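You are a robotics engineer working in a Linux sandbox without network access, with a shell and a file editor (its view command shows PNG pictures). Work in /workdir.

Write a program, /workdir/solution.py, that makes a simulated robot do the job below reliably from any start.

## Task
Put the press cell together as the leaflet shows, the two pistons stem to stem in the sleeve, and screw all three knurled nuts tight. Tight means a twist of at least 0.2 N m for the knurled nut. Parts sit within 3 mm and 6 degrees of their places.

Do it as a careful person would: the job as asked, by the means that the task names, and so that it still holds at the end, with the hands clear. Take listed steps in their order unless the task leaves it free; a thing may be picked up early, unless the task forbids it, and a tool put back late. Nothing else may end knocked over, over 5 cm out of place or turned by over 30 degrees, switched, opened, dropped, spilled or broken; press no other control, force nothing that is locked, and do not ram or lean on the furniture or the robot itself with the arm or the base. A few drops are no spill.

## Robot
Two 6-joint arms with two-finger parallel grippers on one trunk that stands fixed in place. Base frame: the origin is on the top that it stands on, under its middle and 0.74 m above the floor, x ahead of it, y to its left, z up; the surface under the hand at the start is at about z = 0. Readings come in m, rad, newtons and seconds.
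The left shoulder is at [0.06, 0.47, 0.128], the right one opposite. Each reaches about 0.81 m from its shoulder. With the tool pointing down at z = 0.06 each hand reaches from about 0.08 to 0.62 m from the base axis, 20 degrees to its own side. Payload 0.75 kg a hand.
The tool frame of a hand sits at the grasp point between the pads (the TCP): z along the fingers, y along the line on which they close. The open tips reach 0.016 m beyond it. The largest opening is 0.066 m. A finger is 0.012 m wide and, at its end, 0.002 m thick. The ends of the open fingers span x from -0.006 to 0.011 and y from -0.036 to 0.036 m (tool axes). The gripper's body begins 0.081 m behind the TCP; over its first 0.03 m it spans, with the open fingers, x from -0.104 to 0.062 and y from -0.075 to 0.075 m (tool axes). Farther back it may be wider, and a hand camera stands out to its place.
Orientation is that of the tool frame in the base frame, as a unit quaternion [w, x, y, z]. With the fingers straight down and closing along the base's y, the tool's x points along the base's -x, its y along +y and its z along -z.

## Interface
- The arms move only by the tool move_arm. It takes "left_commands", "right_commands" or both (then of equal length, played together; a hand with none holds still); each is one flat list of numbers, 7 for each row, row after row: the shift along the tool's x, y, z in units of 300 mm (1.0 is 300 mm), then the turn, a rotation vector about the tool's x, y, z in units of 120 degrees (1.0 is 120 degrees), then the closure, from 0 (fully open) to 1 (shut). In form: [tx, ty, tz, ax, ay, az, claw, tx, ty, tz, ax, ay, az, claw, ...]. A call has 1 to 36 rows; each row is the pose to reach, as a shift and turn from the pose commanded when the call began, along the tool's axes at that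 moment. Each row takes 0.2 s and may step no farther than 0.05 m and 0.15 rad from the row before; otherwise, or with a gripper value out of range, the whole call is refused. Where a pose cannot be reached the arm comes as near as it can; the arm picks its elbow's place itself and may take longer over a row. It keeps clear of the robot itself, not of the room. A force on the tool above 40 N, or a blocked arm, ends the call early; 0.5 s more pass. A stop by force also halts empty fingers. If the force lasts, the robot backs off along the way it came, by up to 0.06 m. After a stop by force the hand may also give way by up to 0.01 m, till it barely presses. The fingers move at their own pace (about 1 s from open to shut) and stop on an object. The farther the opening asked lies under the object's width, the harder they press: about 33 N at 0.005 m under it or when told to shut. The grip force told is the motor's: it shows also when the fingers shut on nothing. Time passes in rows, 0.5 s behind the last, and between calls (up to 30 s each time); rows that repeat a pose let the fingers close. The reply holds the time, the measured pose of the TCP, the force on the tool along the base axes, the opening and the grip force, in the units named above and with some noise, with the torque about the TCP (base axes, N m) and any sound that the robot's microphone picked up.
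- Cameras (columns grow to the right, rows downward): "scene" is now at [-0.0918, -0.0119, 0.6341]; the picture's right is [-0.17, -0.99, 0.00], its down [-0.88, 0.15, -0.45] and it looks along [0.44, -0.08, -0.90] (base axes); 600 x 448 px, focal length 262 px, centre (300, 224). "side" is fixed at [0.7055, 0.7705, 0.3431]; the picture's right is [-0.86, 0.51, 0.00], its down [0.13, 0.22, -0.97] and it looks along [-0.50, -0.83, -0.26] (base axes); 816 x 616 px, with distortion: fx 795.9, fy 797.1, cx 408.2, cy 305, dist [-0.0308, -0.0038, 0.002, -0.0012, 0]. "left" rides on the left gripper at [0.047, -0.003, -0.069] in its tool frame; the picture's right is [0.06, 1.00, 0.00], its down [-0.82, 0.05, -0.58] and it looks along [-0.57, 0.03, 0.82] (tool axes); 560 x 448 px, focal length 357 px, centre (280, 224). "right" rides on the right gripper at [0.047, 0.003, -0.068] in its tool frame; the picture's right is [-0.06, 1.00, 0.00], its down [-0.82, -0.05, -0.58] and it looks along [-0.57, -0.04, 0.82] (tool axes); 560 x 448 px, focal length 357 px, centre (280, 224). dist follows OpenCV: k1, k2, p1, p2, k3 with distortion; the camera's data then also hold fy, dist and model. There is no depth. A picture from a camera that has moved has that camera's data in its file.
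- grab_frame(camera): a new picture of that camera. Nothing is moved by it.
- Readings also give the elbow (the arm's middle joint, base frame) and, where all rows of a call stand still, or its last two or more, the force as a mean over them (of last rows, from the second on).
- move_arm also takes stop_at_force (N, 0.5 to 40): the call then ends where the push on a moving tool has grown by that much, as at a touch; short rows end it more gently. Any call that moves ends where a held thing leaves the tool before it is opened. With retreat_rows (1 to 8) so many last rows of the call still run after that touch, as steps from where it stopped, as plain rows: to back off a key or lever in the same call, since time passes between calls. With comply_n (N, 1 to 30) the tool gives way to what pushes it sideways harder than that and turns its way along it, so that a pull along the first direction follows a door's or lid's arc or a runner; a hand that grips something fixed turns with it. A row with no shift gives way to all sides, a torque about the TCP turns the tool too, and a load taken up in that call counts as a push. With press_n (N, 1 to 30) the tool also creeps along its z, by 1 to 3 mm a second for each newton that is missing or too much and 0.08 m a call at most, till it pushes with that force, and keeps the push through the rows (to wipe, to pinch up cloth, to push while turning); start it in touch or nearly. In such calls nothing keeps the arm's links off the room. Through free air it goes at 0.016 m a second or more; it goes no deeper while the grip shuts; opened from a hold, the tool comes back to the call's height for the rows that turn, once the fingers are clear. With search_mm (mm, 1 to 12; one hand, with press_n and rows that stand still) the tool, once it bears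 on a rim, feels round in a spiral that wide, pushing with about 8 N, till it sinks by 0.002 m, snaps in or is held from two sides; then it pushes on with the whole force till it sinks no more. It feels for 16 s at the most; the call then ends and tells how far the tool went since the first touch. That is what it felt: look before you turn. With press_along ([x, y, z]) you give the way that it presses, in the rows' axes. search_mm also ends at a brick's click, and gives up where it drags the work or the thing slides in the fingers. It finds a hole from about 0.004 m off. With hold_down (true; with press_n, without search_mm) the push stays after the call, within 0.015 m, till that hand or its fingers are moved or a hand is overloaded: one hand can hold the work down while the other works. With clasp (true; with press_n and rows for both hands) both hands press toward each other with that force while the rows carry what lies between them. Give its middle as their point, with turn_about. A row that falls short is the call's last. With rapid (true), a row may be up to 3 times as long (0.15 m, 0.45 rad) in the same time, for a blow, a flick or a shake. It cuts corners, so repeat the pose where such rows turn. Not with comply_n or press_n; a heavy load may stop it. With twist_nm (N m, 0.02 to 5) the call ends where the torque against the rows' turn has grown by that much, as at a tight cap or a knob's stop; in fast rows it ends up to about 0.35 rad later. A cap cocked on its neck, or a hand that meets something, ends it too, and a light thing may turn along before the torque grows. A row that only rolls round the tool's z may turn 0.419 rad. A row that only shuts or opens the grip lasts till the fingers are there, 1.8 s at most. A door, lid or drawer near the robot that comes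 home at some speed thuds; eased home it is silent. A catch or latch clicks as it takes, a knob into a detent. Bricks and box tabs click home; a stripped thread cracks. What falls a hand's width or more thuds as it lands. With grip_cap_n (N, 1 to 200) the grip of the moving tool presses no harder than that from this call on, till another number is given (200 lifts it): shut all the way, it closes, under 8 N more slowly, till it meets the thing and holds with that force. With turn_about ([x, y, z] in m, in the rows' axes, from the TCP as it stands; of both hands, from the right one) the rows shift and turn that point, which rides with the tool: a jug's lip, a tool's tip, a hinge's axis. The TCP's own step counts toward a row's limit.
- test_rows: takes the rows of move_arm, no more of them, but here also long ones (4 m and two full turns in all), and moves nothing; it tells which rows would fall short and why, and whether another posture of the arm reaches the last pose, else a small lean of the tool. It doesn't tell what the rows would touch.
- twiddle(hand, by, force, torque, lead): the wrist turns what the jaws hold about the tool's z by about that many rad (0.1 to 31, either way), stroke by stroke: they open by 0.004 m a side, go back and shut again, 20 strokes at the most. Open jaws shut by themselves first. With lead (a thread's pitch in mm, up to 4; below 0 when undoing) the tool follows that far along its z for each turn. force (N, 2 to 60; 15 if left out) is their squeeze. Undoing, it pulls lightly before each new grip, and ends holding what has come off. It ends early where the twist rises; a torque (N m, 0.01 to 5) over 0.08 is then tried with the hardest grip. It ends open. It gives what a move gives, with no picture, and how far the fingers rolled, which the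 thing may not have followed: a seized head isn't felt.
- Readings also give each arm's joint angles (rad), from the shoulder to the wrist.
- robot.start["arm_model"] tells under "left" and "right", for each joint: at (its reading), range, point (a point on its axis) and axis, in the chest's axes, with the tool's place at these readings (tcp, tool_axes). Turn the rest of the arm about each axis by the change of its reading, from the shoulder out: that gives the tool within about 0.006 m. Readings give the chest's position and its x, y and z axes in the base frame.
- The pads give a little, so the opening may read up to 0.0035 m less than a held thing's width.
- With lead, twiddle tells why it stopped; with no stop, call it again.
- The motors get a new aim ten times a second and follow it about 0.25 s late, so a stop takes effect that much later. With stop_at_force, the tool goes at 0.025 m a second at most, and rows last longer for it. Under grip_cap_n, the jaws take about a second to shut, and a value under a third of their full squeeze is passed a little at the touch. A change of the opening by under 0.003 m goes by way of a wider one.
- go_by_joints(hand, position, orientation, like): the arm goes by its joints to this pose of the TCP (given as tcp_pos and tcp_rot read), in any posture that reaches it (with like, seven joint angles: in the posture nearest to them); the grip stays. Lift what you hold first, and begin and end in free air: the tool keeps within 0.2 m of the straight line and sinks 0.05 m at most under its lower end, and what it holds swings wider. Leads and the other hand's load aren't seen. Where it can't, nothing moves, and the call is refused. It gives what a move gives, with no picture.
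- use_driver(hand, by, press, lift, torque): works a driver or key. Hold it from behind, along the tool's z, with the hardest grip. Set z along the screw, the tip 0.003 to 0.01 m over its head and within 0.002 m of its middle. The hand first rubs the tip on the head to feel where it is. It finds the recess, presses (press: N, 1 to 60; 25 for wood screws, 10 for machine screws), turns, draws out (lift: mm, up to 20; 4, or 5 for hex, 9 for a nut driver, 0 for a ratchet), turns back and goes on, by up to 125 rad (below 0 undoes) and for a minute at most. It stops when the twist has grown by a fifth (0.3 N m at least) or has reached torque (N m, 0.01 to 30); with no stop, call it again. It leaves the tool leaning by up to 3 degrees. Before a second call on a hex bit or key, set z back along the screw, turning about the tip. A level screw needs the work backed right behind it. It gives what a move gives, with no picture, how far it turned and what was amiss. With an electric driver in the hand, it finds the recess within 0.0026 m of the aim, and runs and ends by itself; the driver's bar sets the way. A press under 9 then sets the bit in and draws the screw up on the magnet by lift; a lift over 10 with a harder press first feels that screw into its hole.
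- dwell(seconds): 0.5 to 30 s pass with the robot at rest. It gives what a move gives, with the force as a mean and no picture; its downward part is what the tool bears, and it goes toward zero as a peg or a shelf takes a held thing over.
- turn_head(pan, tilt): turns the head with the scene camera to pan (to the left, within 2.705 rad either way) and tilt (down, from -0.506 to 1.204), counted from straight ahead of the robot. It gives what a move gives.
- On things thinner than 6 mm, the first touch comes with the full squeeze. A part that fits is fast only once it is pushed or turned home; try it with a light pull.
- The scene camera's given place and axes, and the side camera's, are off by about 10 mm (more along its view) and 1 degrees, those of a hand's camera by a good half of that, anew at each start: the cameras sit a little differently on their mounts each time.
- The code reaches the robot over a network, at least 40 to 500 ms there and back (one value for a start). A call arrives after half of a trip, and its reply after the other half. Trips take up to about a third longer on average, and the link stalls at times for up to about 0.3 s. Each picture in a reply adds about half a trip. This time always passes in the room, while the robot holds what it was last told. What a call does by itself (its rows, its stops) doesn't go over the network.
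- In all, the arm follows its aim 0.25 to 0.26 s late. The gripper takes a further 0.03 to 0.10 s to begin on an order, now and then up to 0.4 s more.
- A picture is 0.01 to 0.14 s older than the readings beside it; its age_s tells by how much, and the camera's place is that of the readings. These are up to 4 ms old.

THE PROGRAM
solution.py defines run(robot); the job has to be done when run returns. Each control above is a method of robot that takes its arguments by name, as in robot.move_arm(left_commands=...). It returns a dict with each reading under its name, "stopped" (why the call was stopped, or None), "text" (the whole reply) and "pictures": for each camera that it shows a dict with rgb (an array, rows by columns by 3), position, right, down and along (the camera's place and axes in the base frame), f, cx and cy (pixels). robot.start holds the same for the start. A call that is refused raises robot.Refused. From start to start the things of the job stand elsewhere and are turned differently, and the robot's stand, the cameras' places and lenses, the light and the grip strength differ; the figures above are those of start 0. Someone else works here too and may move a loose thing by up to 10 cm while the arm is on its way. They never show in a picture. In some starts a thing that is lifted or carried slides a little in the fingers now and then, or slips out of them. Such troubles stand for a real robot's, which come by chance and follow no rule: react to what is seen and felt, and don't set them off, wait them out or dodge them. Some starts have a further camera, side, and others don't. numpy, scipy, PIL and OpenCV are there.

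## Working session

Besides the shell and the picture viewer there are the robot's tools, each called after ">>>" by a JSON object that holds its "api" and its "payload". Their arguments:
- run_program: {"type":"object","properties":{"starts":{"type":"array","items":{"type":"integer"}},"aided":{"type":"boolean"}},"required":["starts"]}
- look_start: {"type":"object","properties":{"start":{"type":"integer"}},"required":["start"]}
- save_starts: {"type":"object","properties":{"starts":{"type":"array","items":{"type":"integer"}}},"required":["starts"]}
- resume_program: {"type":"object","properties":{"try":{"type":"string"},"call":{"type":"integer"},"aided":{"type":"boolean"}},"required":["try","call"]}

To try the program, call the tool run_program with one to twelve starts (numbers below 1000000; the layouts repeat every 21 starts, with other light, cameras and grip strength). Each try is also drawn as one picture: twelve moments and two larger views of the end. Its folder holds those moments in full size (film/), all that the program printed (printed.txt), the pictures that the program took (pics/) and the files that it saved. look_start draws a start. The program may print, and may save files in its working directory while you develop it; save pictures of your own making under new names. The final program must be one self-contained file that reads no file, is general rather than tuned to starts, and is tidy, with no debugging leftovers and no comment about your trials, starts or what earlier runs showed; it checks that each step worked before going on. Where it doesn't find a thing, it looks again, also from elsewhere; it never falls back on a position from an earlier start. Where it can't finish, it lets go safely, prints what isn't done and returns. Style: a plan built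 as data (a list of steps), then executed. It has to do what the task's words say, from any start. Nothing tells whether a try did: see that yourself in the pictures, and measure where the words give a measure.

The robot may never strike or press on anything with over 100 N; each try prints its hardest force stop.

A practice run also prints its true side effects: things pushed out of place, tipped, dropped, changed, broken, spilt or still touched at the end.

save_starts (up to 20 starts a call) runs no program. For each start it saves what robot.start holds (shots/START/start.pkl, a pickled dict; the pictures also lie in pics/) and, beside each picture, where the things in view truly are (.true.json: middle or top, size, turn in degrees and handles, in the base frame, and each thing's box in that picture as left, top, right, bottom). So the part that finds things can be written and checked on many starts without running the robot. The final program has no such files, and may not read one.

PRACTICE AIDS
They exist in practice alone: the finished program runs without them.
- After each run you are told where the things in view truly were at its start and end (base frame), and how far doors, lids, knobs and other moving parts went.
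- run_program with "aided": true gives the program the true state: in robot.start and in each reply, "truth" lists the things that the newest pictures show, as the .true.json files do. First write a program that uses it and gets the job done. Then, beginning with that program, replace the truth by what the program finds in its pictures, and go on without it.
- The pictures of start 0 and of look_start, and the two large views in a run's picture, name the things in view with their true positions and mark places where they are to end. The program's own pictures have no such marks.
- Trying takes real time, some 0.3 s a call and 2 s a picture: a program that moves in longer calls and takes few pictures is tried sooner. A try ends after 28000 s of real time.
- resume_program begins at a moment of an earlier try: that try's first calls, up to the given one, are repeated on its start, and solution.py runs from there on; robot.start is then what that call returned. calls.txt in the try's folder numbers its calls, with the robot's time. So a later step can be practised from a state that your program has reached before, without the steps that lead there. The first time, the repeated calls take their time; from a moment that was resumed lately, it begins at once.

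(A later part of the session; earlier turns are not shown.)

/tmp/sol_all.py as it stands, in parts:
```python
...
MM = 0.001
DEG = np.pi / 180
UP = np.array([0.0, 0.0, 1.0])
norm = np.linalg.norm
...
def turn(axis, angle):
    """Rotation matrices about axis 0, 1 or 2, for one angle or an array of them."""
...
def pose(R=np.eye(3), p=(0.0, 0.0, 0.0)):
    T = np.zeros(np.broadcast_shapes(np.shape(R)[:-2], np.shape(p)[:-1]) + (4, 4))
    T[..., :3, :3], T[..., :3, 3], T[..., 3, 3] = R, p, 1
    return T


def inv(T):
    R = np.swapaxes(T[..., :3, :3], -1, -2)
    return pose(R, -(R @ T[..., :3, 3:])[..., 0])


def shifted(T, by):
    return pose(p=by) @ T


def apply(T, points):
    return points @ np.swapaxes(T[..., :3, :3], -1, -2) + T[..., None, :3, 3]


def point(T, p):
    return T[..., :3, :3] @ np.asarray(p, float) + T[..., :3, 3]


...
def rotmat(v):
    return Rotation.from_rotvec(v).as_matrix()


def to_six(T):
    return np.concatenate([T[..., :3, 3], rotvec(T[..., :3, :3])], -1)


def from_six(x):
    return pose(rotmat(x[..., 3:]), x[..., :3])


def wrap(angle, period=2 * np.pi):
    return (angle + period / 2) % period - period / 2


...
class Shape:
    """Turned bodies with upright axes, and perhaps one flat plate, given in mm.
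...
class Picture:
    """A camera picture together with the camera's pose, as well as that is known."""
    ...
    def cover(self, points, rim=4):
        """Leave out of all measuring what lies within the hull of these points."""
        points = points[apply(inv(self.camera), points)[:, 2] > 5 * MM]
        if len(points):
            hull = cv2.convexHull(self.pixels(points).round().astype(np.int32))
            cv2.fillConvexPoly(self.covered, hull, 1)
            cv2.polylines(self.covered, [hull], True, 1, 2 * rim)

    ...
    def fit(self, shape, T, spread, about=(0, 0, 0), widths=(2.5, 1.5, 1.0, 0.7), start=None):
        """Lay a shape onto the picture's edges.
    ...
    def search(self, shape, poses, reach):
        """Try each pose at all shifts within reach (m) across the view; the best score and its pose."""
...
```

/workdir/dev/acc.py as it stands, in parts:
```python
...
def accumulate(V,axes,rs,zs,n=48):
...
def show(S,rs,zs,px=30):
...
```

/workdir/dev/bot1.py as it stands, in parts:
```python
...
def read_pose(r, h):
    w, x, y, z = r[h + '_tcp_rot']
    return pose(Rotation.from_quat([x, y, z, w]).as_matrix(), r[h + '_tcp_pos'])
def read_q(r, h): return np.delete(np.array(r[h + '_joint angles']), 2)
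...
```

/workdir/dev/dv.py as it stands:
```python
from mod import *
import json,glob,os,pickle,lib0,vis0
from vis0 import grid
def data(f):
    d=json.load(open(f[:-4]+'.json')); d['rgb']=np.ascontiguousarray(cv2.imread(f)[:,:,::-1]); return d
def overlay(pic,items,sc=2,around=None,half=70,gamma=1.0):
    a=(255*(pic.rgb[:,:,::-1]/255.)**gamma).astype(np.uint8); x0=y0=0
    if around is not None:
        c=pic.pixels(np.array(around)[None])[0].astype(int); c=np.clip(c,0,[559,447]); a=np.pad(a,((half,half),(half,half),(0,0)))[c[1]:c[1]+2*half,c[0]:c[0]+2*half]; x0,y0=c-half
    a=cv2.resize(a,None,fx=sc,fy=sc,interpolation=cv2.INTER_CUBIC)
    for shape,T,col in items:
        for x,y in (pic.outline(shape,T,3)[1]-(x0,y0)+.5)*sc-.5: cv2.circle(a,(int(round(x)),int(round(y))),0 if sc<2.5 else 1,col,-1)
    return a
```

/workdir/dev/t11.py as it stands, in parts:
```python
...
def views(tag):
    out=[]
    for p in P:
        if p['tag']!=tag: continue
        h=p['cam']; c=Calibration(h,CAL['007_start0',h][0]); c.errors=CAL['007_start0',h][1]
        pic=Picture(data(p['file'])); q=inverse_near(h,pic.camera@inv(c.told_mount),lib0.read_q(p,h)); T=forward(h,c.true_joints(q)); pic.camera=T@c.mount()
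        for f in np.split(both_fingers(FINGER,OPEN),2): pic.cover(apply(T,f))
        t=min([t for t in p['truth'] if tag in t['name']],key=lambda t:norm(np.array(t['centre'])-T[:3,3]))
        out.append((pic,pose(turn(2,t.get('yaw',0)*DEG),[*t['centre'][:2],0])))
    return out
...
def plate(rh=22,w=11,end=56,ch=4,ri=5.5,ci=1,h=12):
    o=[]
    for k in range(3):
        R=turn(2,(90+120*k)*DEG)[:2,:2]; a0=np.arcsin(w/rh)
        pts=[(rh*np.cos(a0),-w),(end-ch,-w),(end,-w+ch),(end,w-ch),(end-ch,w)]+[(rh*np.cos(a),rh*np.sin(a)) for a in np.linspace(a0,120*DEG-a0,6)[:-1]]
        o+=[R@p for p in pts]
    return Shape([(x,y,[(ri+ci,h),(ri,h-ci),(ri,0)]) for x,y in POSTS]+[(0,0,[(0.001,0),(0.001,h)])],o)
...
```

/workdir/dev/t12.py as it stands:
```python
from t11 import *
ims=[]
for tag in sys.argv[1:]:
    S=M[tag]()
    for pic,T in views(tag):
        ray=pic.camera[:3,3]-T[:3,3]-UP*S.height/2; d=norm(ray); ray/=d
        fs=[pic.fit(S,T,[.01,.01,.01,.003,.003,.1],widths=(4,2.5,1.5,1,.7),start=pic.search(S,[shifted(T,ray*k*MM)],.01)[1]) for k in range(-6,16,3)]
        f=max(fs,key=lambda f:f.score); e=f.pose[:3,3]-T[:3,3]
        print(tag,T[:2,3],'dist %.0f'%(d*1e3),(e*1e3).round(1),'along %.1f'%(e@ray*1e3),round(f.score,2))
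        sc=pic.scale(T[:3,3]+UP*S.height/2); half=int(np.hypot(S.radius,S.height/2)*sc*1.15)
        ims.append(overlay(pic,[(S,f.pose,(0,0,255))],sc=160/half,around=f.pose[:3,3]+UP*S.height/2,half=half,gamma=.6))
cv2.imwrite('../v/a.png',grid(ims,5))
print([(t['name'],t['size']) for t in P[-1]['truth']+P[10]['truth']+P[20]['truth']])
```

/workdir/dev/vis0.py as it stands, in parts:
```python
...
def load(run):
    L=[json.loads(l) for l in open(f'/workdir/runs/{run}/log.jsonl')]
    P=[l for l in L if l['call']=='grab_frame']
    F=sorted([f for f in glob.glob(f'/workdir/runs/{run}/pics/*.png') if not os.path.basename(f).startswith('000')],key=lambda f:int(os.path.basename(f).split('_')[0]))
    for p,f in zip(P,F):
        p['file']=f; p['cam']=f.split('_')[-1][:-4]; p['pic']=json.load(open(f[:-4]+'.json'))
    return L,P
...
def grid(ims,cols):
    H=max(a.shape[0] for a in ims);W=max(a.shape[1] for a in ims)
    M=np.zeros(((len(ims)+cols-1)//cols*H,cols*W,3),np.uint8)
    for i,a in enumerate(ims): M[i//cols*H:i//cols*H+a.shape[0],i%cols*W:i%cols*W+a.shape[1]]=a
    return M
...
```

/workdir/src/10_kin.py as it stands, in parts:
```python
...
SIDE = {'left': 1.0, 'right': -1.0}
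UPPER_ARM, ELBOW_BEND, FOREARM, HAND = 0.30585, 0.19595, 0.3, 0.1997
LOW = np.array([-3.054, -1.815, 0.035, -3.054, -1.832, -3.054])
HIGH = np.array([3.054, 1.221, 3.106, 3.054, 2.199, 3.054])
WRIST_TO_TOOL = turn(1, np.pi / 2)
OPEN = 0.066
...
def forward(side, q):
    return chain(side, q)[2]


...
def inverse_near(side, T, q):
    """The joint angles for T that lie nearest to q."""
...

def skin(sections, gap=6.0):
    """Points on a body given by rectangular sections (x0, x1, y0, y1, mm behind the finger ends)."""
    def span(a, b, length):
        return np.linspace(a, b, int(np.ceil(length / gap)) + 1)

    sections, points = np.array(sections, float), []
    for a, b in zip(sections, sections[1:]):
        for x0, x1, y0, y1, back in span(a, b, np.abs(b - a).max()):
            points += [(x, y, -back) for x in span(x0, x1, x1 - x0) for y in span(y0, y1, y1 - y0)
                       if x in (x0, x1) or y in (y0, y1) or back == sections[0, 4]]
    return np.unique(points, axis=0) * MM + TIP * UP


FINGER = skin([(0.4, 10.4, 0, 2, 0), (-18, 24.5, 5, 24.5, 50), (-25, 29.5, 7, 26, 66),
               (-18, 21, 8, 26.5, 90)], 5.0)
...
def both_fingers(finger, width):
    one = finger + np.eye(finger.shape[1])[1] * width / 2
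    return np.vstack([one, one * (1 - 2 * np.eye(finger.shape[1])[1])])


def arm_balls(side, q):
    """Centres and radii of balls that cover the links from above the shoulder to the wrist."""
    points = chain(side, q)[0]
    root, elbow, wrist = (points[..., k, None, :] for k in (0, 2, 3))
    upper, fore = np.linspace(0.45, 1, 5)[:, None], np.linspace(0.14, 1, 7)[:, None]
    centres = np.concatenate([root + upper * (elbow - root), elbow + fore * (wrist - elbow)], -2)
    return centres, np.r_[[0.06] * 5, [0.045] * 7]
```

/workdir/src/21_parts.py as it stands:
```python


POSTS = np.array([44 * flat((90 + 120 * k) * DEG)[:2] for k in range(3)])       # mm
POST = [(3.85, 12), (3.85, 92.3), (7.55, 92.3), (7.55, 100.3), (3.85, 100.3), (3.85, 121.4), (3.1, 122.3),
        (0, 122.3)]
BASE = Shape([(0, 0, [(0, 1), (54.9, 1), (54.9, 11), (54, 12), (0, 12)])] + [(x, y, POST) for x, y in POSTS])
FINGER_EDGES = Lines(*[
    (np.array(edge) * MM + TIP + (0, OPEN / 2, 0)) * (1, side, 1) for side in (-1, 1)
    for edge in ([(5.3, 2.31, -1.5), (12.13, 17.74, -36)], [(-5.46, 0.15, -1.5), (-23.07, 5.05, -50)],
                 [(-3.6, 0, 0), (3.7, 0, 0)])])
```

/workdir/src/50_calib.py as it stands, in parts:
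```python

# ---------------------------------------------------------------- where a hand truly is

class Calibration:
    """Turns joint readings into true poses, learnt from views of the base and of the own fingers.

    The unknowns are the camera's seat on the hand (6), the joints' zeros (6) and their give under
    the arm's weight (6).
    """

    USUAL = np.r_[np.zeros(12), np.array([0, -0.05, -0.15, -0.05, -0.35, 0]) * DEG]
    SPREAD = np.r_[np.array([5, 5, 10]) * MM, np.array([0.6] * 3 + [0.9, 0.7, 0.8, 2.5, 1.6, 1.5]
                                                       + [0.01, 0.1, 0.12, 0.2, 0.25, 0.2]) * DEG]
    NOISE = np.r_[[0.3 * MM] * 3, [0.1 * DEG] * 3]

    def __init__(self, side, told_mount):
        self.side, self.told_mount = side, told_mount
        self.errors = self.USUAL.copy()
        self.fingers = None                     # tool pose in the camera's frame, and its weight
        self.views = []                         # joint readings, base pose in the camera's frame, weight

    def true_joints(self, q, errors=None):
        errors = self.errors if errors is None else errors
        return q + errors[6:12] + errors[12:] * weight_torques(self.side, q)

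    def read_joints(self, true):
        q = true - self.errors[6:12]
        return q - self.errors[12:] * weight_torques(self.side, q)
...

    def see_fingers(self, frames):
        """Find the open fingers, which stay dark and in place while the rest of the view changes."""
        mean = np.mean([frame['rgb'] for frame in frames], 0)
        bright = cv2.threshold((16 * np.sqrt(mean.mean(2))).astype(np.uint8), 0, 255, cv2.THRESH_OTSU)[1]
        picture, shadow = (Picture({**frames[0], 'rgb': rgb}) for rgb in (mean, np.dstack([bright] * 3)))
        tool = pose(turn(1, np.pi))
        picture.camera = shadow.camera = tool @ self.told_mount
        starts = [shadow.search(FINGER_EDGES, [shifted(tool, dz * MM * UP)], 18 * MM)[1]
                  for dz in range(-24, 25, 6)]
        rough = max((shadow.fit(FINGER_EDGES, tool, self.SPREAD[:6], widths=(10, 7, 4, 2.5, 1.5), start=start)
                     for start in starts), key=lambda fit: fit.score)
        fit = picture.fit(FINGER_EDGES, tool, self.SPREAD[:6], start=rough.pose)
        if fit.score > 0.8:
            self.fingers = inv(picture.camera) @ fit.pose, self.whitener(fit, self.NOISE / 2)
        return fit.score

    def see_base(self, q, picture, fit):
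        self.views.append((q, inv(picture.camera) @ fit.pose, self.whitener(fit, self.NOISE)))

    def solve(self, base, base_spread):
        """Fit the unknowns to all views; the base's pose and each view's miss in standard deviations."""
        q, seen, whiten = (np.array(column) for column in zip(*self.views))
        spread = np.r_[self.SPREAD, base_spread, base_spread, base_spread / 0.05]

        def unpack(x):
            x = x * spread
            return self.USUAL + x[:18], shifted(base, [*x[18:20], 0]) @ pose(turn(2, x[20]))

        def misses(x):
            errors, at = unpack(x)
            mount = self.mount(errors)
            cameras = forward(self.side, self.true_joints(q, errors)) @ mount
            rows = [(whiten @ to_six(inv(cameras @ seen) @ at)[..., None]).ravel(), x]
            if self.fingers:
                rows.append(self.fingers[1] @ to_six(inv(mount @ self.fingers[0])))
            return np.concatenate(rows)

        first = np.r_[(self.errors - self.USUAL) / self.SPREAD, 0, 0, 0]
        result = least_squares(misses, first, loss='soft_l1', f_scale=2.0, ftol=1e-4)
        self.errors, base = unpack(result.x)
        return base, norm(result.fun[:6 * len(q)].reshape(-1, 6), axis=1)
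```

```bash
cd /workdir && cp -r src /tmp/src_old && python3 - <<'E'
s=open('src/10_kin.py').read()
a=s.index("TIP = "); b=s.index("def skin(")
s=s[:a]+'''TIP = np.array([3.0, 0.0, 16.5]) * MM       # middle of the finger ends, tool frame


class Build:
    """An arm's geometry: the pose of its shoulder, and the true angles where its joints read zero."""

    def __init__(self, side, root=None, zeros=np.zeros(6)):
        self.sign, self.zeros = -SIDE[side], zeros
        self.root = pose(p=[0.06, 0.47 * SIDE[side], 0.128]) if root is None else root

    def chain(self, q):
        """Points on the six joint axes, the axes and the tool pose, for joint readings q (..., 6)."""
        q, s = np.moveaxis(q + self.zeros, -1, 0), self.sign
        waist = self.root[:3, :3] @ turn(2, s * q[0])
        fore = waist @ turn(1, q[1] + q[2] - np.pi / 2)
        rolled = fore @ turn(0, s * q[3])
        R = rolled @ turn(1, q[4]) @ turn(0, s * q[5]) @ WRIST_TO_TOOL
        elbow = self.root[:3, 3] + (waist @ turn(1, q[1] + ELBOW_BEND))[..., 2] * UPPER_ARM
        wrist = elbow + fore[..., 0] * FOREARM
        shoulder = np.broadcast_to(self.root[:3, 3], elbow.shape)
        points = np.stack([shoulder, shoulder, elbow, wrist, wrist, wrist], -2)
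        axes = np.stack([s * waist[..., 2], waist[..., 1], waist[..., 1],
                         s * fore[..., 0], rolled[..., 1], s * R[..., 2]], -2)
        return points, axes, pose(R, wrist + R[..., 2] * HAND)

    def tool(self, q):
        return self.chain(q)[2]

    def joints(self, T, branch):
        """Joint readings for tool poses T with the wrist bent down (branch 1) or up (-1); nan if too far."""
        T, s = inv(self.root) @ T, self.sign
        w = T[..., :3, 3] - T[..., :3, 2] * HAND
        out, far = np.hypot(w[..., 0], w[..., 1]), norm(w, axis=-1)
        with np.errstate(invalid='ignore'):
            at_root = np.arccos((UPPER_ARM**2 + far**2 - FOREARM**2) / (2 * UPPER_ARM * far))
            at_elbow = np.arccos((UPPER_ARM**2 + FOREARM**2 - far**2) / (2 * UPPER_ARM * FOREARM))
        waist = np.arctan2(w[..., 1], w[..., 0])
        lift = np.arctan2(out, w[..., 2]) - at_root - ELBOW_BEND
        bend = np.pi - at_elbow + ELBOW_BEND
        M = turn(1, np.pi / 2 - lift - bend) @ turn(2, -waist) @ T[..., :3, :3] @ WRIST_TO_TOOL.T
        return np.stack([s * waist, lift, bend,
                         s * np.arctan2(branch * M[..., 1, 0], -branch * M[..., 2, 0]),
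                         branch * np.arccos(np.clip(M[..., 0, 0], -1, 1)),
                         s * np.arctan2(branch * M[..., 0, 1], branch * M[..., 0, 2])], -1) - self.zeros

    def joints_near(self, T, q):
        """The joint readings for T that lie nearest to q."""
        steps = wrap(np.array([self.joints(T, branch) for branch in (1, -1)]) - q)
        step = steps[np.argmin(norm(steps, axis=1))]
        bend = q[4] + step[4] + self.zeros[4]
        if abs(bend) < 0.03:                # straight wrist: only the sum of the two rolls counts
            step[3:] = 0, step[4] + bend * (np.cos(step[3]) - 1), wrap(step[3] + step[5])
        return q + step

    def weight_torques(self, q):
        """The torques (N m) that the arm's own weight puts on its joints."""
        points, axes, T = self.chain(q)
        root, elbow, wrist = points[..., 0, :], points[..., 2, :], points[..., 3, :]
        masses = [(0.8, root + 0.7 * (elbow - root), 2), (0.85, elbow + 0.62 * (wrist - elbow), 3),
                  (0.25, point(T, [0, 0, -0.13]), 5), (0.6, point(T, [-0.025, 0, -0.09]), 6)]
        return sum((np.cross(at[..., None, :] - points, -9.81 * kg * UP) * axes).sum(-1)
                   * (np.arange(6) < joints) for kg, at, joints in masses)


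def joint_room(q):
    return np.nan_to_num(np.minimum(q - LOW, HIGH - q).min(-1), nan=-1.0)


'''+s[b:]
s=s[:s.index("\n\ndef arm_balls")]
open('src/10_kin.py','w').write(s)

s=open('src/50_calib.py').read()
a=s.index("    def see_fingers"); b=s.index("    def see_base")
s='''

# ---------------------------------------------------------------- where a hand truly is

class Calibration:
    """An arm's true geometry, learnt from views of the base and of its own fingers.

    The unknowns are the camera's seat on the hand (6), the joints' zeros (6) and the height and
    tilt of the arm's foot (3).
    """

    SPREAD = np.r_[np.array([5, 5, 10]) * MM, np.array([0.6] * 3 + [0.7, 0.5, 0.5, 2.5, 1.6, 1.5]) * DEG,
                   1 * MM, 0.4 * DEG, 0.4 * DEG]
    NOISE = np.r_[[0.3 * MM] * 3, [0.1 * DEG] * 3]

    def __init__(self, side, told_mount):
        self.side, self.told_mount = side, told_mount
        self.build, self.mount = Build(side), told_mount
        self.fingers = None                     # tool pose in the camera's frame, and its weight
        self.views = []                         # joint readings, base pose in the camera's frame, weight

    def whitener(self, fit, noise):
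        scatter = np.linalg.inv(fit.weight + np.eye(6)) + np.diag(np.square(noise))
        return np.linalg.cholesky(np.linalg.inv(scatter)).T

'''+s[a:b]+'''    def see_base(self, q, picture, fit):
        self.views.append((q, inv(picture.camera) @ fit.pose, self.whitener(fit, self.NOISE)))

    def solve(self, base):
        """Fit the unknowns to all views; the base's pose and each view's miss in standard deviations."""
        q, seen, whiten = (np.array(column) for column in zip(*self.views))

        def unpack(x):
            x = x * np.r_[self.SPREAD, 0.05, 0.05, 1.0]
            return (Build(self.side, Build(self.side).root @ from_six(np.r_[0, 0, x[12:15], 0]), x[6:12]),
                    shifted(self.told_mount, x[:3]) @ pose(rotmat(x[3:6])),
                    shifted(base, [*x[15:17], 0]) @ pose(turn(2, x[17])))

        def misses(x):
            build, mount, at = unpack(x)
            rows = [(whiten @ to_six(inv(build.tool(q) @ mount @ seen) @ at)[..., None]).ravel(), x]
            if self.fingers:
                rows.append(self.fingers[1] @ to_six(inv(mount @ self.fingers[0])))
            return np.concatenate(rows)

        result = least_squares(misses, np.zeros(18), loss='soft_l1', f_scale=2.0, ftol=1e-5)
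        self.build, self.mount, base = unpack(result.x)
        return base, norm(result.fun[:6 * len(q)].reshape(-1, 6), axis=1)
'''
open('src/50_calib.py','w').write(s)
s=open('src/21_parts.py').read()
a=s.index("POST = "); b=s.index("FINGER_EDGES")
s=s[:a]+'''POST = [(3.85, 14), (3.85, 94.3), (7.55, 94.3), (7.55, 102.3), (3.85, 102.3), (3.85, 123.4), (3.1, 124.3),
        (0, 124.3)]
BASE = Shape([(0, 0, [(0, 3), (54.9, 3), (54.9, 13), (54, 14), (0, 14)])] + [(x, y, POST) for x, y in POSTS])
'''+s[b:]
open('src/21_parts.py','w').write(s)
E
cd dev && cat > t17.py <<'E'
from dv import *
np.set_printoptions(precision=2)
CAL={}; F=[]
FING=FINGER-[.0024,0,0]
for run in ('007_start0','007_start2','007_start14'):
    L,P=vis0.load(run); t=[t for t in P[0]['truth'] if t['name']=='press cell base'][0]
    for h in SIDE:
        B=B0=pose(turn(2,t['yaw']*DEG),[*t['centre'][:2],0]); N=Build(h)
        Q=[p for p in P if p['cam']==h and p['tag']=='base']; pics=[Picture(data(p['file'])) for p in Q]
        c=Calibration(h,inv(lib0.read_pose(Q[0],h))@pics[0].camera); qs=[N.joints_near(pic.camera@inv(c.told_mount),lib0.read_q(p,h)) for p,pic in zip(Q,pics)]
        fs=c.see_fingers([data(p['file']) for p in Q])
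        for it in range(2):
          c.views=[]
          for q,pic in zip(qs,pics):
            T=c.build.tool(q); pic.camera=T@c.mount; pic.covered[:]=0
            for f in np.split(both_fingers(FING,OPEN),2): pic.cover(apply(T,f))
            s,G=pic.search(BASE,[B],0.04 if it==0 else .003); f=pic.fit(BASE,G,[.02]*3+[.05]*3,widths=(5,3,2,1.2,.8,.7)[2*it:])
            c.see_base(q,pic,f)
            if it==0: B,miss=c.solve(B0)
        B,miss=c.solve(B0); c.views=[v for v,m in zip(c.views,miss) if m<7]
        fi=c.fingers; c.fingers=None; c.solve(B0); F.append(to_six(c.mount@fi[0])*np.r_[[1e3]*3,[1/DEG]*3]); c.fingers=fi;  B,miss=c.solve(B0)
        print(run,h,to_six(inv(N.root)@c.build.root)*1e3,c.build.zeros/DEG,F[-1]); print('  ',miss.round(1)); CAL[run,h]=(c.told_mount,c.mount,B0@inv(B)@c.build.root,c.build.zeros)
print(np.mean(F,0),np.std(F,0))
pickle.dump(CAL,open('cal3.pkl','wb'))
E
python3 - <<'E'
s=open('t11.py').read()
s=s.replace("c=Calibration(h,CAL['007_start0',h][0]); c.errors=CAL['007_start0',h][1]","told,mount,root,zeros=CAL['007_start0',h]")
s=s.replace("q=inverse_near(h,pic.camera@inv(c.told_mount),lib0.read_q(p,h)); T=forward(h,c.true_joints(q)); pic.camera=T@c.mount()","q=Build(h).joints_near(pic.camera@inv(told),lib0.read_q(p,h)); T=Build(h,root,zeros).tool(q); pic.camera=T@mount")
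open('t11.py','w').write(s)
E
python3 t17.py; python3 t12.py nut piston jacket cup sleeve | head -21
```

```text
007_start0 left [ 0.    0.   -0.35  3.65 -8.06  0.  ] [ 0.01  0.43 -0.13 -2.1   0.57  0.73] [ 0.08 -0.08 -0.2   0.19 -0.05 -0.73]
   [1.4 0.7 1.1 1.5 1.7 1.  1.3 1.4 1.3 0.9 2.  1.2 1.6 1.5 0.9 1.9 2.  1.9 1.9 1.5 1.4 1.1]
007_start0 right [ 0.    0.   -0.01  3.02  3.18  0.  ] [ 0.   -0.21  0.07 -0.08 -0.44 -1.69] [ 0.14  1.14  0.33 -0.09  0.16 -0.42]
   [1.  0.8 1.2 0.9 1.2 0.7 1.  1.5 0.6 1.8 1.1 1.7 2.3 1.8 1.3 0.9 1.  0.8 0.7 1.1 1.1 1. ]
007_start2 left [ 0.    0.    1.03 -0.78 -9.08  0.  ] [ 0.    0.49 -0.09  2.42 -2.42 -1.74] [ 0.62 -0.55 -0.29  0.23  0.03  0.54]
   [1.2 1.4 1.8 2.4 2.3 1.5 1.2 1.8 1.2 2.3 1.7 1.4 1.9 1.6 1.4 1.8 1.6 2.1 2.6 2.9 2.9]
007_start2 right [ 0.    0.   -0.14  8.34  3.    0.  ] [-0.02 -0.15  0.12  3.65  0.68 -0.73] [-0.73  0.52  0.97 -0.19 -0.04  0.5 ]
   [1.4 1.5 2.  1.2 1.  1.8 1.6 1.6 2.7 1.4 1.3 1.6 1.3 2.6 1.9 1.3 0.8 1.1 1.3 1.8 1.2 1.8]
007_start14 left [ 0.    0.    0.12 -4.06  0.19  0.  ] [-0.01  0.02  0.07  2.28  0.45  1.19] [ 0.55 -0.58  0.51  0.18  0.08 -0.12]
   [1.6 1.5 1.1 1.4 1.4 1.3 1.2 0.9 1.3 1.5 1.6 1.6 1.6 1.  1.3 0.9 2.  1.3 1.1 0.3 1.5 0.8]
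007_start14 right [  0.     0.     0.82   2.37 -14.51   0.  ] [-0.01  0.63  0.46  0.73 -0.89 -0.67] [-0.3   0.28  0.19 -0.23 -0.02 -0.42]
   [1.4 1.9 1.6 1.1 1.1 1.5 1.4 1.  1.3 1.6 1.9 1.5 2.2 1.3 1.6 1.6 0.8 2.2 1.8 1.9 1.6 1.9]
[ 0.06  0.12  0.25  0.01  0.03 -0.11] [0.47 0.61 0.42 0.19 0.07 0.48]
nut [0.325 0.15 ] dist 155 [-3.5  2.2  4.5] along 5.4 0.79
nut [0.325 0.15 ] dist 117 [-3.3  2.4  3.5] along 4.7 0.68
nut [0.325 0.15 ] dist 91 [-4.7  3.5  2. ] along 5.8 0.57
nut [0.325 0.15 ] dist 122 [-2.4  1.1  5. ] along 5.1 0.71
piston [0.385 0.025] dist 142 [-1.1  1.5  0.8] along 1.3 0.82
piston [0.385 0.025] dist 113 [-1.2  1.6 -0.1] along 0.8 0.73
piston [0.385 0.025] dist 94 [-1.4  1.9  0.1] along 1.9 0.78
piston [0.385 0.025] dist 95 [-1.2  1.5  0. ] along 1.7 0.75
piston [ 0.042 -0.23 ] dist 154 [ 0.4 -1.3 -0.6] along -0.2 0.65
piston [ 0.042 -0.23 ] dist 116 [ 0.4 -1.  -0.4] along 0.0 0.67
piston [ 0.042 -0.23 ] dist 97 [ 0.3 -1.2 -0.3] along 0.3 0.67
jacket [ 0.304 -0.26 ] dist 150 [ 0.5  0.8 -0.2] along -0.3 0.67
jacket [ 0.304 -0.26 ] dist 112 [0.3 0.5 0.5] along 0.4 0.57
jacket [ 0.304 -0.26 ] dist 82 [-0.5  0.9  0.4] along 0.7 0.56
jacket [ 0.304 -0.26 ] dist 118 [0.7 0.9 0.4] along 0.3 0.81
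cup [0.11  0.005] dist 150 [-1.1 -0.9 -0.1] along 0.2 0.58
cup [0.11  0.005] dist 113 [-1.2 -0.9 -0.3] along 0.1 0.59
cup [0.11  0.005] dist 108 [-1.4 -0.9 -0.2] along -0.1 0.53
sleeve [-0.005 -0.292] dist 156 [ 0.8 -1.3 -1.2] along -0.8 0.56
sleeve [-0.005 -0.292] dist 117 [ 0.8 -1.6  0.1] along 0.7 0.53
sleeve [-0.005 -0.292] dist 99 [ 0.8 -1.6  0.2] along 1.0 0.54
```

```bash
cd /workdir/dev && cat > t20.py <<'E'
from t11 import *
from acc import accumulate,show
M['nut']=lambda ro=12.8,ri=4.4,h=18,z0=6:Shape([(0,0,[(0,z0),(ro,z0),(ro,h),(ri,h),(ri,z0+.1),(0,z0+.1)])])
ims=[]
for tag,r,z in (('nut',(2,15),(0,22)),('piston',(3,17),(0,39)),('jacket',(10,21),(22,34)),('sleeve',(4,14),(32,44)),('cup',(12,22),(-1,16))):
    S=M[tag](); V=[]
    for pic,T in views(tag):
        f=pic.fit(S,T,[.01,.01,.0005,.003,.003,.1],widths=(2.5,1.5,1,.7),start=pic.search(S,[T],.01)[1]); print(tag,((f.pose-T)[:3,3]*1e3).round(1),round(f.score,2))
        pic.camera=inv(f.pose)@pic.camera; V.append(pic)
    rs,zs=np.arange(*r,.15),np.arange(*z,.15); ims.append(show(accumulate(V,[(0,0)],rs,zs,120),rs,zs,px=26))
cv2.imwrite('../v/a.png',np.hstack([np.pad(a,((0,1030-a.shape[0]),(0,4),(0,0))) for a in ims]))
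E
python3 t20.py
```

```text
nut [-2.7  1.2 -0.3] 0.83
nut [-2.3  1.4 -0.1] 0.72
nut [-2.7  1.3 -0. ] 0.62
nut [-2.3  1.2  0.4] 0.65
[(4.55, 18.0, 0.42), (4.4, 21.9, 0.14)]
piston [-0.9  1.5  0.1] 0.8
piston [-1.2  1.6 -0. ] 0.73
piston [-1.4  1.9  0.1] 0.77
piston [-1.2  1.4  0. ] 0.75
piston [ 0.4 -1.4 -0.1] 0.66
piston [ 0.4 -1.1 -0.2] 0.67
piston [ 0.3 -1.2 -0.2] 0.68
[(5.1, 36.0, 0.37), (14.1, 13.95, 0.32), (6.0, 34.95, 0.23), (15.0, 12.9, 0.15), (5.85, 13.95, 0.14), (14.85, 12.3, 0.12), (14.55, 12.75, 0.12), (14.85, 0.75, 0.12), (6.0, 33.45, 0.12), (6.0, 14.7, 0.12)]
jacket [0.4 0.8 0. ] 0.66
jacket [0.4 0.5 0.4] 0.57
jacket [-0.5  1.   0.3] 0.4
jacket [0.7 0.9 0.4] 0.81
[(13.45, 30.1, 0.35), (18.4, 29.65, 0.28), (18.85, 29.35, 0.27), (12.25, 28.15, 0.19), (13.15, 31.9, 0.14), (18.25, 31.75, 0.13)]
sleeve [ 1.  -1.7  0.1] 0.56
sleeve [ 0.8 -1.6  0.2] 0.53
sleeve [ 0.8 -1.6  0.3] 0.54
[(6.1, 38.45, 0.48), (7.45, 39.65, 0.41), (11.95, 39.2, 0.26), (11.5, 39.95, 0.24), (6.85, 40.85, 0.2)]
cup [-1.1 -0.8 -0. ] 0.58
cup [-1.3 -0.9 -0.2] 0.59
cup [-1.4 -0.9 -0.2] 0.53
[(20.1, 11.45, 0.38), (15.3, 10.85, 0.3), (16.35, 11.9, 0.26), (19.65, 12.2, 0.24), (15.9, 8.9, 0.15), (20.55, 3.05, 0.13), (15.45, 8.3, 0.13), (19.95, 0.5, 0.13), (20.4, 8.75, 0.12), (15.3, 13.55, 0.12)]
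```

View /workdir/v/a.png

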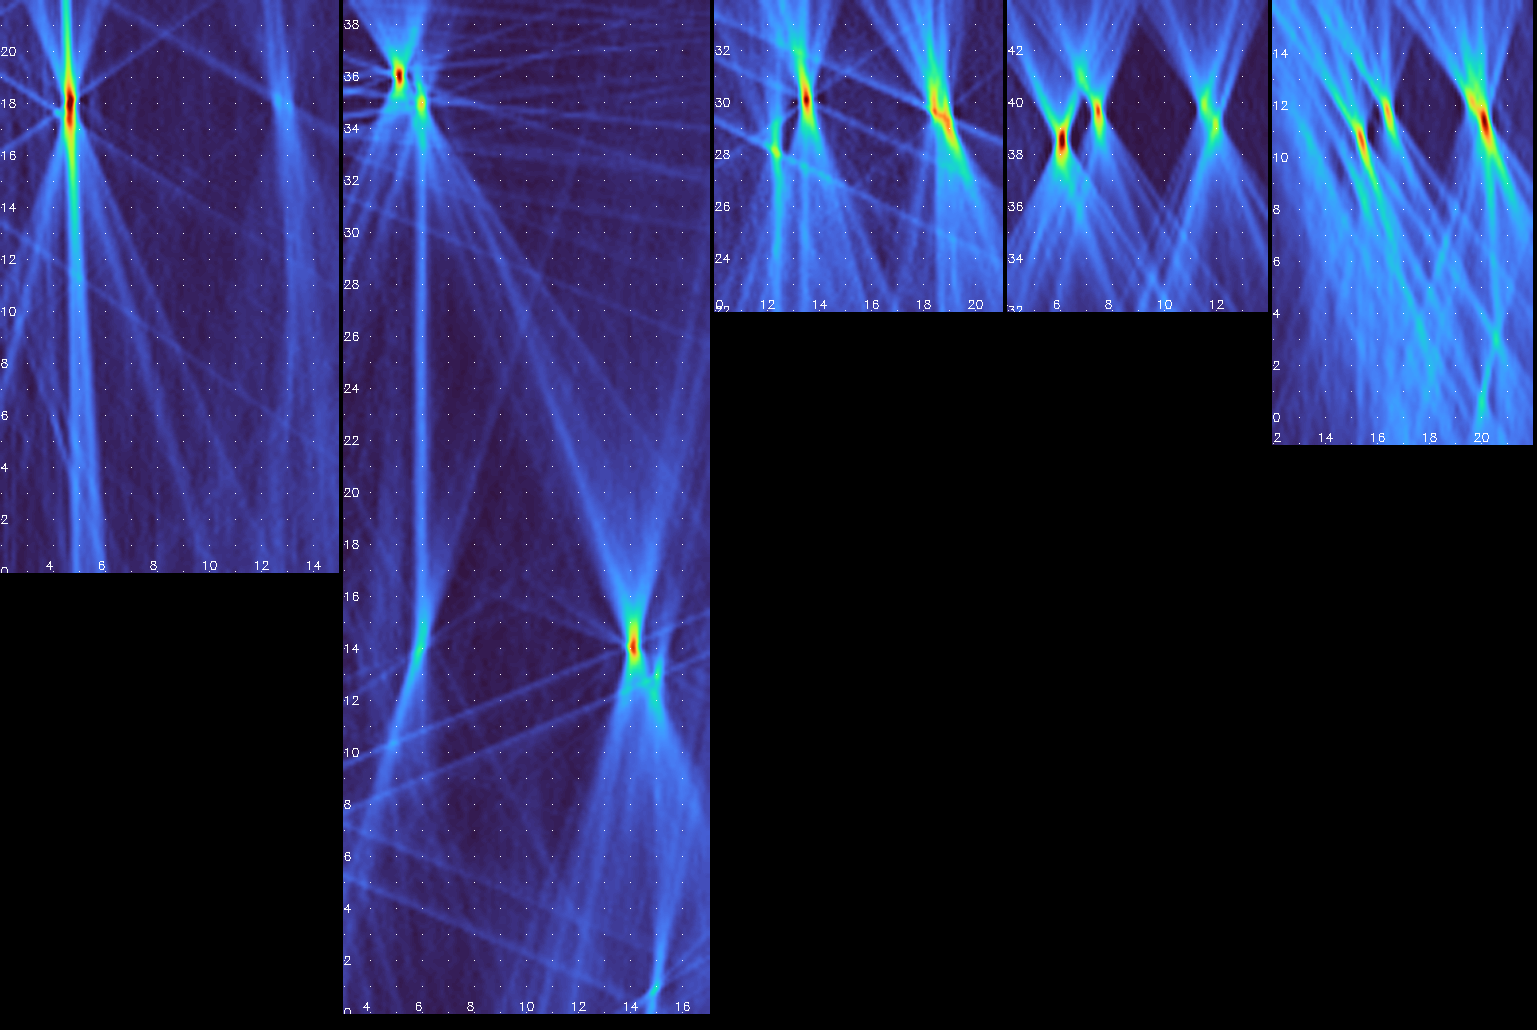

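```bash
cd /workdir/dev && cat > t21.py <<'E'
from t11 import *
x=dict(rh=22,w=11,end=55,ch=4.5,ri=5,ci=1.2); V=views('plate'); S=plate(**x)
V=[(pic,pic.fit(S,pic.search(S,[T],.02)[1],[.01,.01,.002,.003,.003,.1]).pose) for pic,T in V]
def sc(x): 
    S=plate(**x); return np.mean([pic.fit(S,T,[.01,.01,.002,.003,.003,.1],widths=(1.5,1)).score for pic,T in V])
best=sc(x)
for st in (.5,.5,.25,.25,.12):
    for k in x:
        for d in (st,-st):
            y={**x,k:x[k]+d}
            if k=='ri': y['ci']-=d
            s=sc(y)
            if s>best: best,x=s,y
    print(best,x)
S=plate(**x); ims=[]
for pic,T in V[2:]:
    f=pic.fit(S,T,[.01,.01,.002,.003,.003,.1]); print(f.pose[:3,3],f.score); ims.append(overlay(pic,[(S,f.pose,(0,0,255))],sc=2.6,around=T[:3,3],half=170,gamma=.7))
cv2.imwrite('../v/a.png',grid(ims,2))
E
python3 t21.py
```

```text
0.7861655128940246 {'rh': 21.5, 'w': 10.5, 'end': 54.5, 'ch': 4.5, 'ri': 5.5, 'ci': 0.19999999999999996}
0.8294180554281185 {'rh': 21.0, 'w': 10.5, 'end': 54.0, 'ch': 4.5, 'ri': 6.0, 'ci': 0.19999999999999996}
0.8651154430353188 {'rh': 21.0, 'w': 10.5, 'end': 54.25, 'ch': 4.25, 'ri': 6.0, 'ci': -0.050000000000000044}
0.874179485449599 {'rh': 21.0, 'w': 10.5, 'end': 54.5, 'ch': 4.5, 'ri': 6.0, 'ci': -0.050000000000000044}
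0.8911284795868677 {'rh': 21.0, 'w': 10.62, 'end': 54.62, 'ch': 4.62, 'ri': 6.0, 'ci': -0.050000000000000044}
[ 0.1346  0.2236 -0.0002] 0.7785979915825558
[ 0.1347  0.2233 -0.0001] 0.9351339731638537
```

View /workdir/v/a.png

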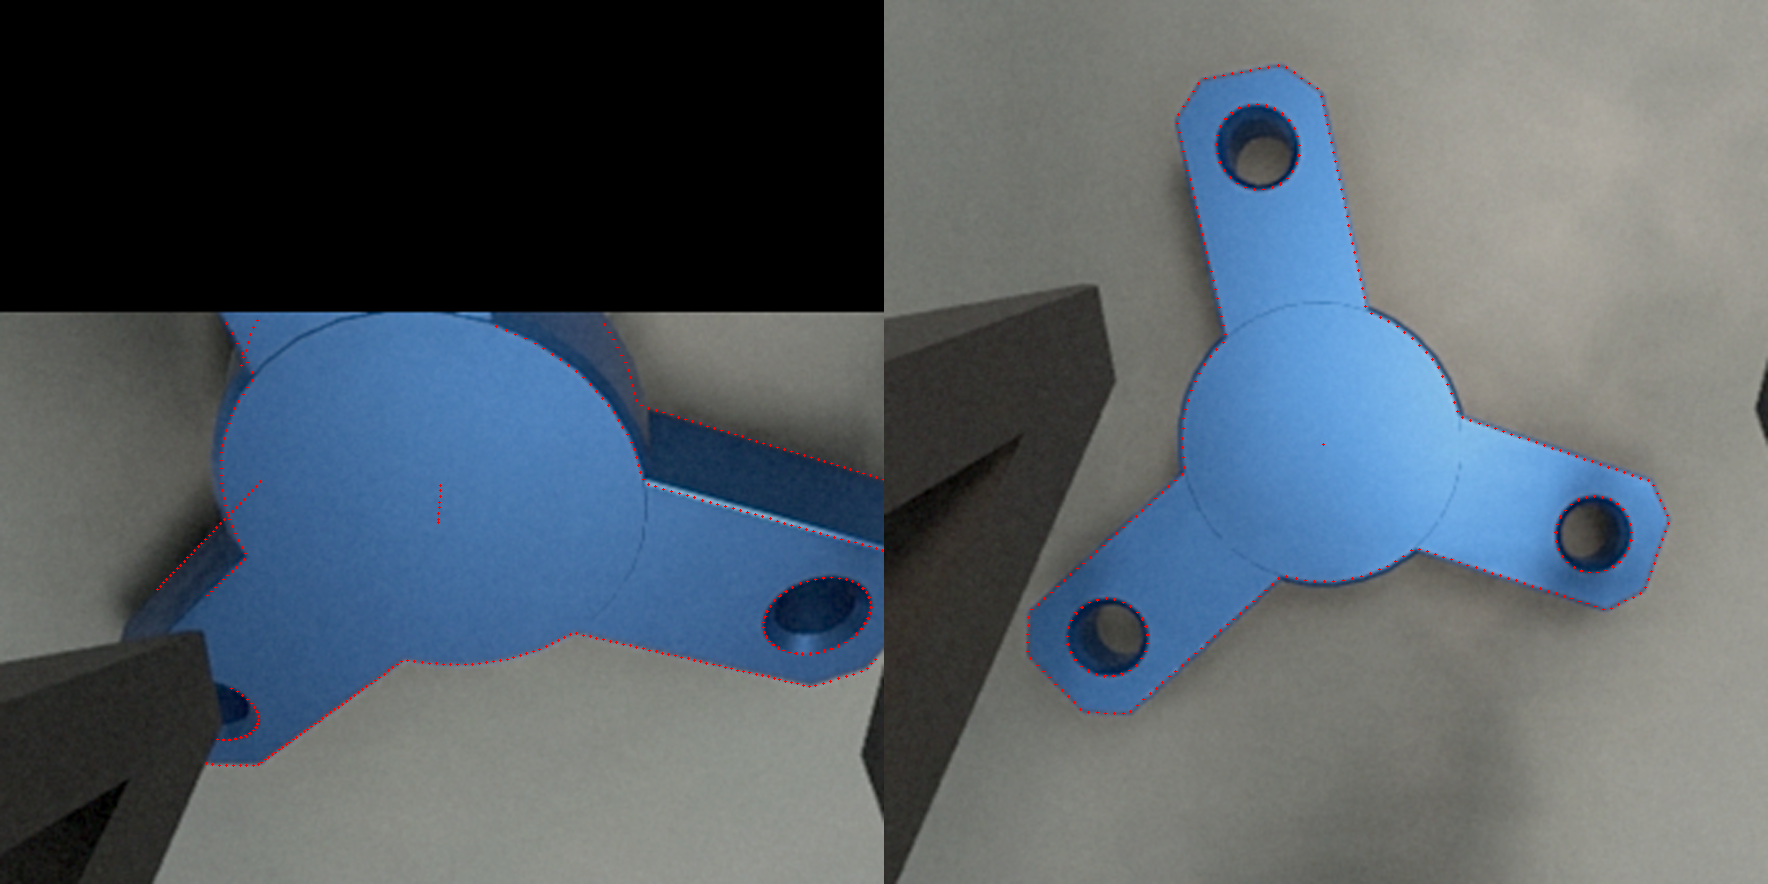

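```bash
cd /workdir
head -c 900 runs/007_start0/log.jsonl; echo; cat runs/007_start0/pics/0*_left.json | tail -c 600; echo; head -20 runs/007_start0/calls.txt; python3 - <<'E'
import pickle,json,glob
s=pickle.load(open('/workdir/shots/1/start.pkl','rb')); print(s.keys()); print(s['text'][:1500]); print(glob.glob('/workdir/shots/1/pics/*'))
print(open(glob.glob('/workdir/shots/1/pics/*scene*.true.json')[0]).read()[:1500])
E
```

```text
{"stopped": null, "time_s": 0.8, "left_tcp_pos": [0.3463, 0.0755, 0.22], "left_tcp_rot": [-0.005, 0.001, 1.0, 0.008], "left_wrist_force": [-4.0, 5.9, -1.5], "left_moment": [-0.24, -0.19, 0.02], "left_grip_width": 0.0659, "left_gripper_force": 0.1, "left_joint angles": [0.942, 0.503, 0.0, 0.876, 0.0, 1.784, 0.941], "left_elbow": [0.1759, 0.311, 0.3623], "right_tcp_pos": [0.3543, -0.2222, 0.2246], "right_tcp_rot": [-0.004, -0.001, 1.0, -0.003], "right_wrist_force": [-0.7, 0.4, 0.4], "right_moment": [0.01, -0.09, -0.02], "right_grip_width": 0.0659, "right_gripper_force": 0.1, "right_joint angles": [0.7, 0.093, 0.0, 1.468, 0.002, 1.592, 0.698], "right_elbow": [0.127, -0.414, 0.421], "chest position": [-0.0001, -0.0, 0.1281], "chest axes": [[1.0, 0.0, 0.0], [0.0, 1.0, 0.0], [0.0, 0.0, 1.0]], "head pan, tilt": [-0.173, 1.108], "n": 1, "call": "go_by_joints", "tag": "", "truth": [{"name": "pres
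ion": [0.1504, -0.0057, 0.1695], "right": [-0.8611, -0.2117, -0.4621], "down": [0.0338, 0.8833, -0.4676], "along": [0.5072, -0.4183, -0.7535], "f": 357.4, "cx": 280.0, "cy": 224.0, "age_s": 0.052}{"position": [0.1271, -0.0177, 0.1664], "right": [-0.7533, -0.2447, -0.6106], "down": [0.0534, 0.9023, -0.4277], "along": [0.6555, -0.3547, -0.6666], "f": 357.4, "cx": 280.0, "cy": 224.0, "age_s": 0.043}{"position": [0.1049, -0.0496, 0.1643], "right": [-0.6097, 0.1899, -0.7696], "down": [0.2266, 0.9721, 0.0603], "along": [0.7596, -0.1376, -0.6358], "f": 357.4, "cx": 280.0, "cy": 224.0, "age_s": 0.027}
1 0.8 s go_by_joints
2 1.6 s go_by_joints
3 5.0 s move_arm
4 7.6 s move_arm
5 12.0 s move_arm
6 12.1 s grab_frame
7 13.3 s move_arm
8 13.4 s grab_frame
9 14.4 s move_arm
10 14.5 s grab_frame
11 15.7 s move_arm
12 15.8 s grab_frame
13 17.4 s move_arm
14 17.5 s grab_frame
15 19.9 s move_arm
16 20.0 s grab_frame
17 22.1 s move_arm
18 22.1 s grab_frame
19 24.4 s move_arm
20 24.4 s grab_frame
dict_keys(['stopped', 'text', 'time_s', 'left_tcp_pos', 'left_tcp_rot', 'left_wrist_force', 'left_moment', 'left_grip_width', 'left_gripper_force', 'left_joint angles', 'left_elbow', 'right_tcp_pos', 'right_tcp_rot', 'right_wrist_force', 'right_moment', 'right_grip_width', 'right_gripper_force', 'right_joint angles', 'right_elbow', 'chest position', 'chest axes', 'head pan, tilt', 'pictures', 'arm_model'])
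time_s: 0.0
left_tcp_pos: [0.3965, 0.4707, 0.2656]
left_tcp_rot: [-0.005, 0.001, 1.0, 0.0]
left_wrist_force: [0.7, 0.4, -0.2]
left_moment: [0.06, 0.0, 0.0]
left_grip_width: 0.0661
left_gripper_force: 0.1
left_joint angles: [-0.002, -0.063, 0.0, 1.518, -0.002, 1.698, -0.003]
left_elbow: [0.1011, 0.4701, 0.4309]
right_tcp_pos: [0.3493, -0.396, 0.2709]
right_tcp_rot: [-0.003, -0.001, 1.0, -0.002]
right_wrist_force: [-0.3, 0.3, 0.8]
right_moment: [0.01, 0.02, 0.03]
right_grip_width: 0.0661
right_gripper_force: 0.0
right_joint angles: [0.251, -0.188, 0.0, 1.635, -0.002, 1.702, 0.25]
right_elbow: [0.062, -0.469, 0.4342]
chest position: [0.0001, 0.0001, 0.128]
chest axes: [[1.0, 0.0, 0.0], [0.0, 1.0, 0.0], [0.0, 0.0, 1.0]]
head pan, tilt: [-0.244, 1.115]
['/workdir/shots/1/pics/000_scene.png', '/workdir/shots/1/pics/000_left.json', '/workdir/shots/1/pics/000_left.png', '/workdir/shots/1/pics/000_side.true.json', '/workdir/shots/1/pics/000_scene.json', '/workdir/shots/1/pics/000_scene.true.json', '/workdir/shots/1/pics/000_right.true.json', '/workdir/shots/1/pics/000_right.png', '/workdir/shots/1/pics/000_left.true.json', '/workdir/shots/1/pics/000_side.json', '/workdir/shots/1/pics/000_right.json', '/workdir/shots/1/pics/000_side.png']
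{"time_s": 0.0, "things": [{"name": "press cell base", "centre": [0.066, -0.228, 0.062], "size": [0.11, 0.11, 0.125], "yaw": 172.0, "tilt": 0, "foot_top_z": [0.0, 0.125], "box": [348, 227, 408, 288]}, {"name": "insulating cup", "centre": [-0.043, -0.096, 0.006], "size": [0.04, 0.04, 0.012], "yaw": 26.0, "tilt": 0, "foot_top_z": [0.0, 0.012], "box": [322, 316, 341, 336]}, {"name": "cell piston", "centre": [0.196, -0.031, 0.018], "size": [0.03, 0.03, 0.036], "yaw": 10.0, "tilt": 0, "foot_top_z": [0.0, 0.036], "box": [272, 226, 284, 240]}, {"name": "pellet sleeve", "centre": [0.058, 0.131, 0.02], "size": [0.024, 0.024, 0.04], "yaw": -142.0, "tilt": 0, "foot_top_z": [0.0, 0.04], "box": [209, 296, 225, 311]}, {"name": "steel jacket", "centre": [0.181, 0.119, 0.015], "size": [0.038, 0.038, 0.03], "yaw": -87.0, "tilt": 0, "foot_top_z": [0.0, 0.03], "box": [208, 242, 227, 261]}, {"name": "cell piston", "centre": [0.134, -0.133, 0.018], "size": [0.03, 0.03, 0.036], "yaw": -109.0, "tilt": 0, "foot_top_z": [0.0, 0.036], "box": [318, 240, 331, 254]}, {"name": "insulating cup", "centre": [0.297, -0.062, 0.006], "size": [0.04, 0.04, 0.012], "yaw": -81.0, "tilt": 180, "foot_top_z": [0.0, 0.012], "box": [275, 190, 290, 205]}, {"name": "three-armed top plate", "centre": [0.38, -0.138, 0.006], "size": [0.101, 0.09, 0.012], "yaw": -154.0, "tilt": 0, "foot_top_z": [0.0, 0.012], "box": [280, 157, 316, 187]}, {"name": "knurled nut", "centre": [0.486, -0.059, 0.009], "size": [0.025, 0.025, 0.018], 
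```

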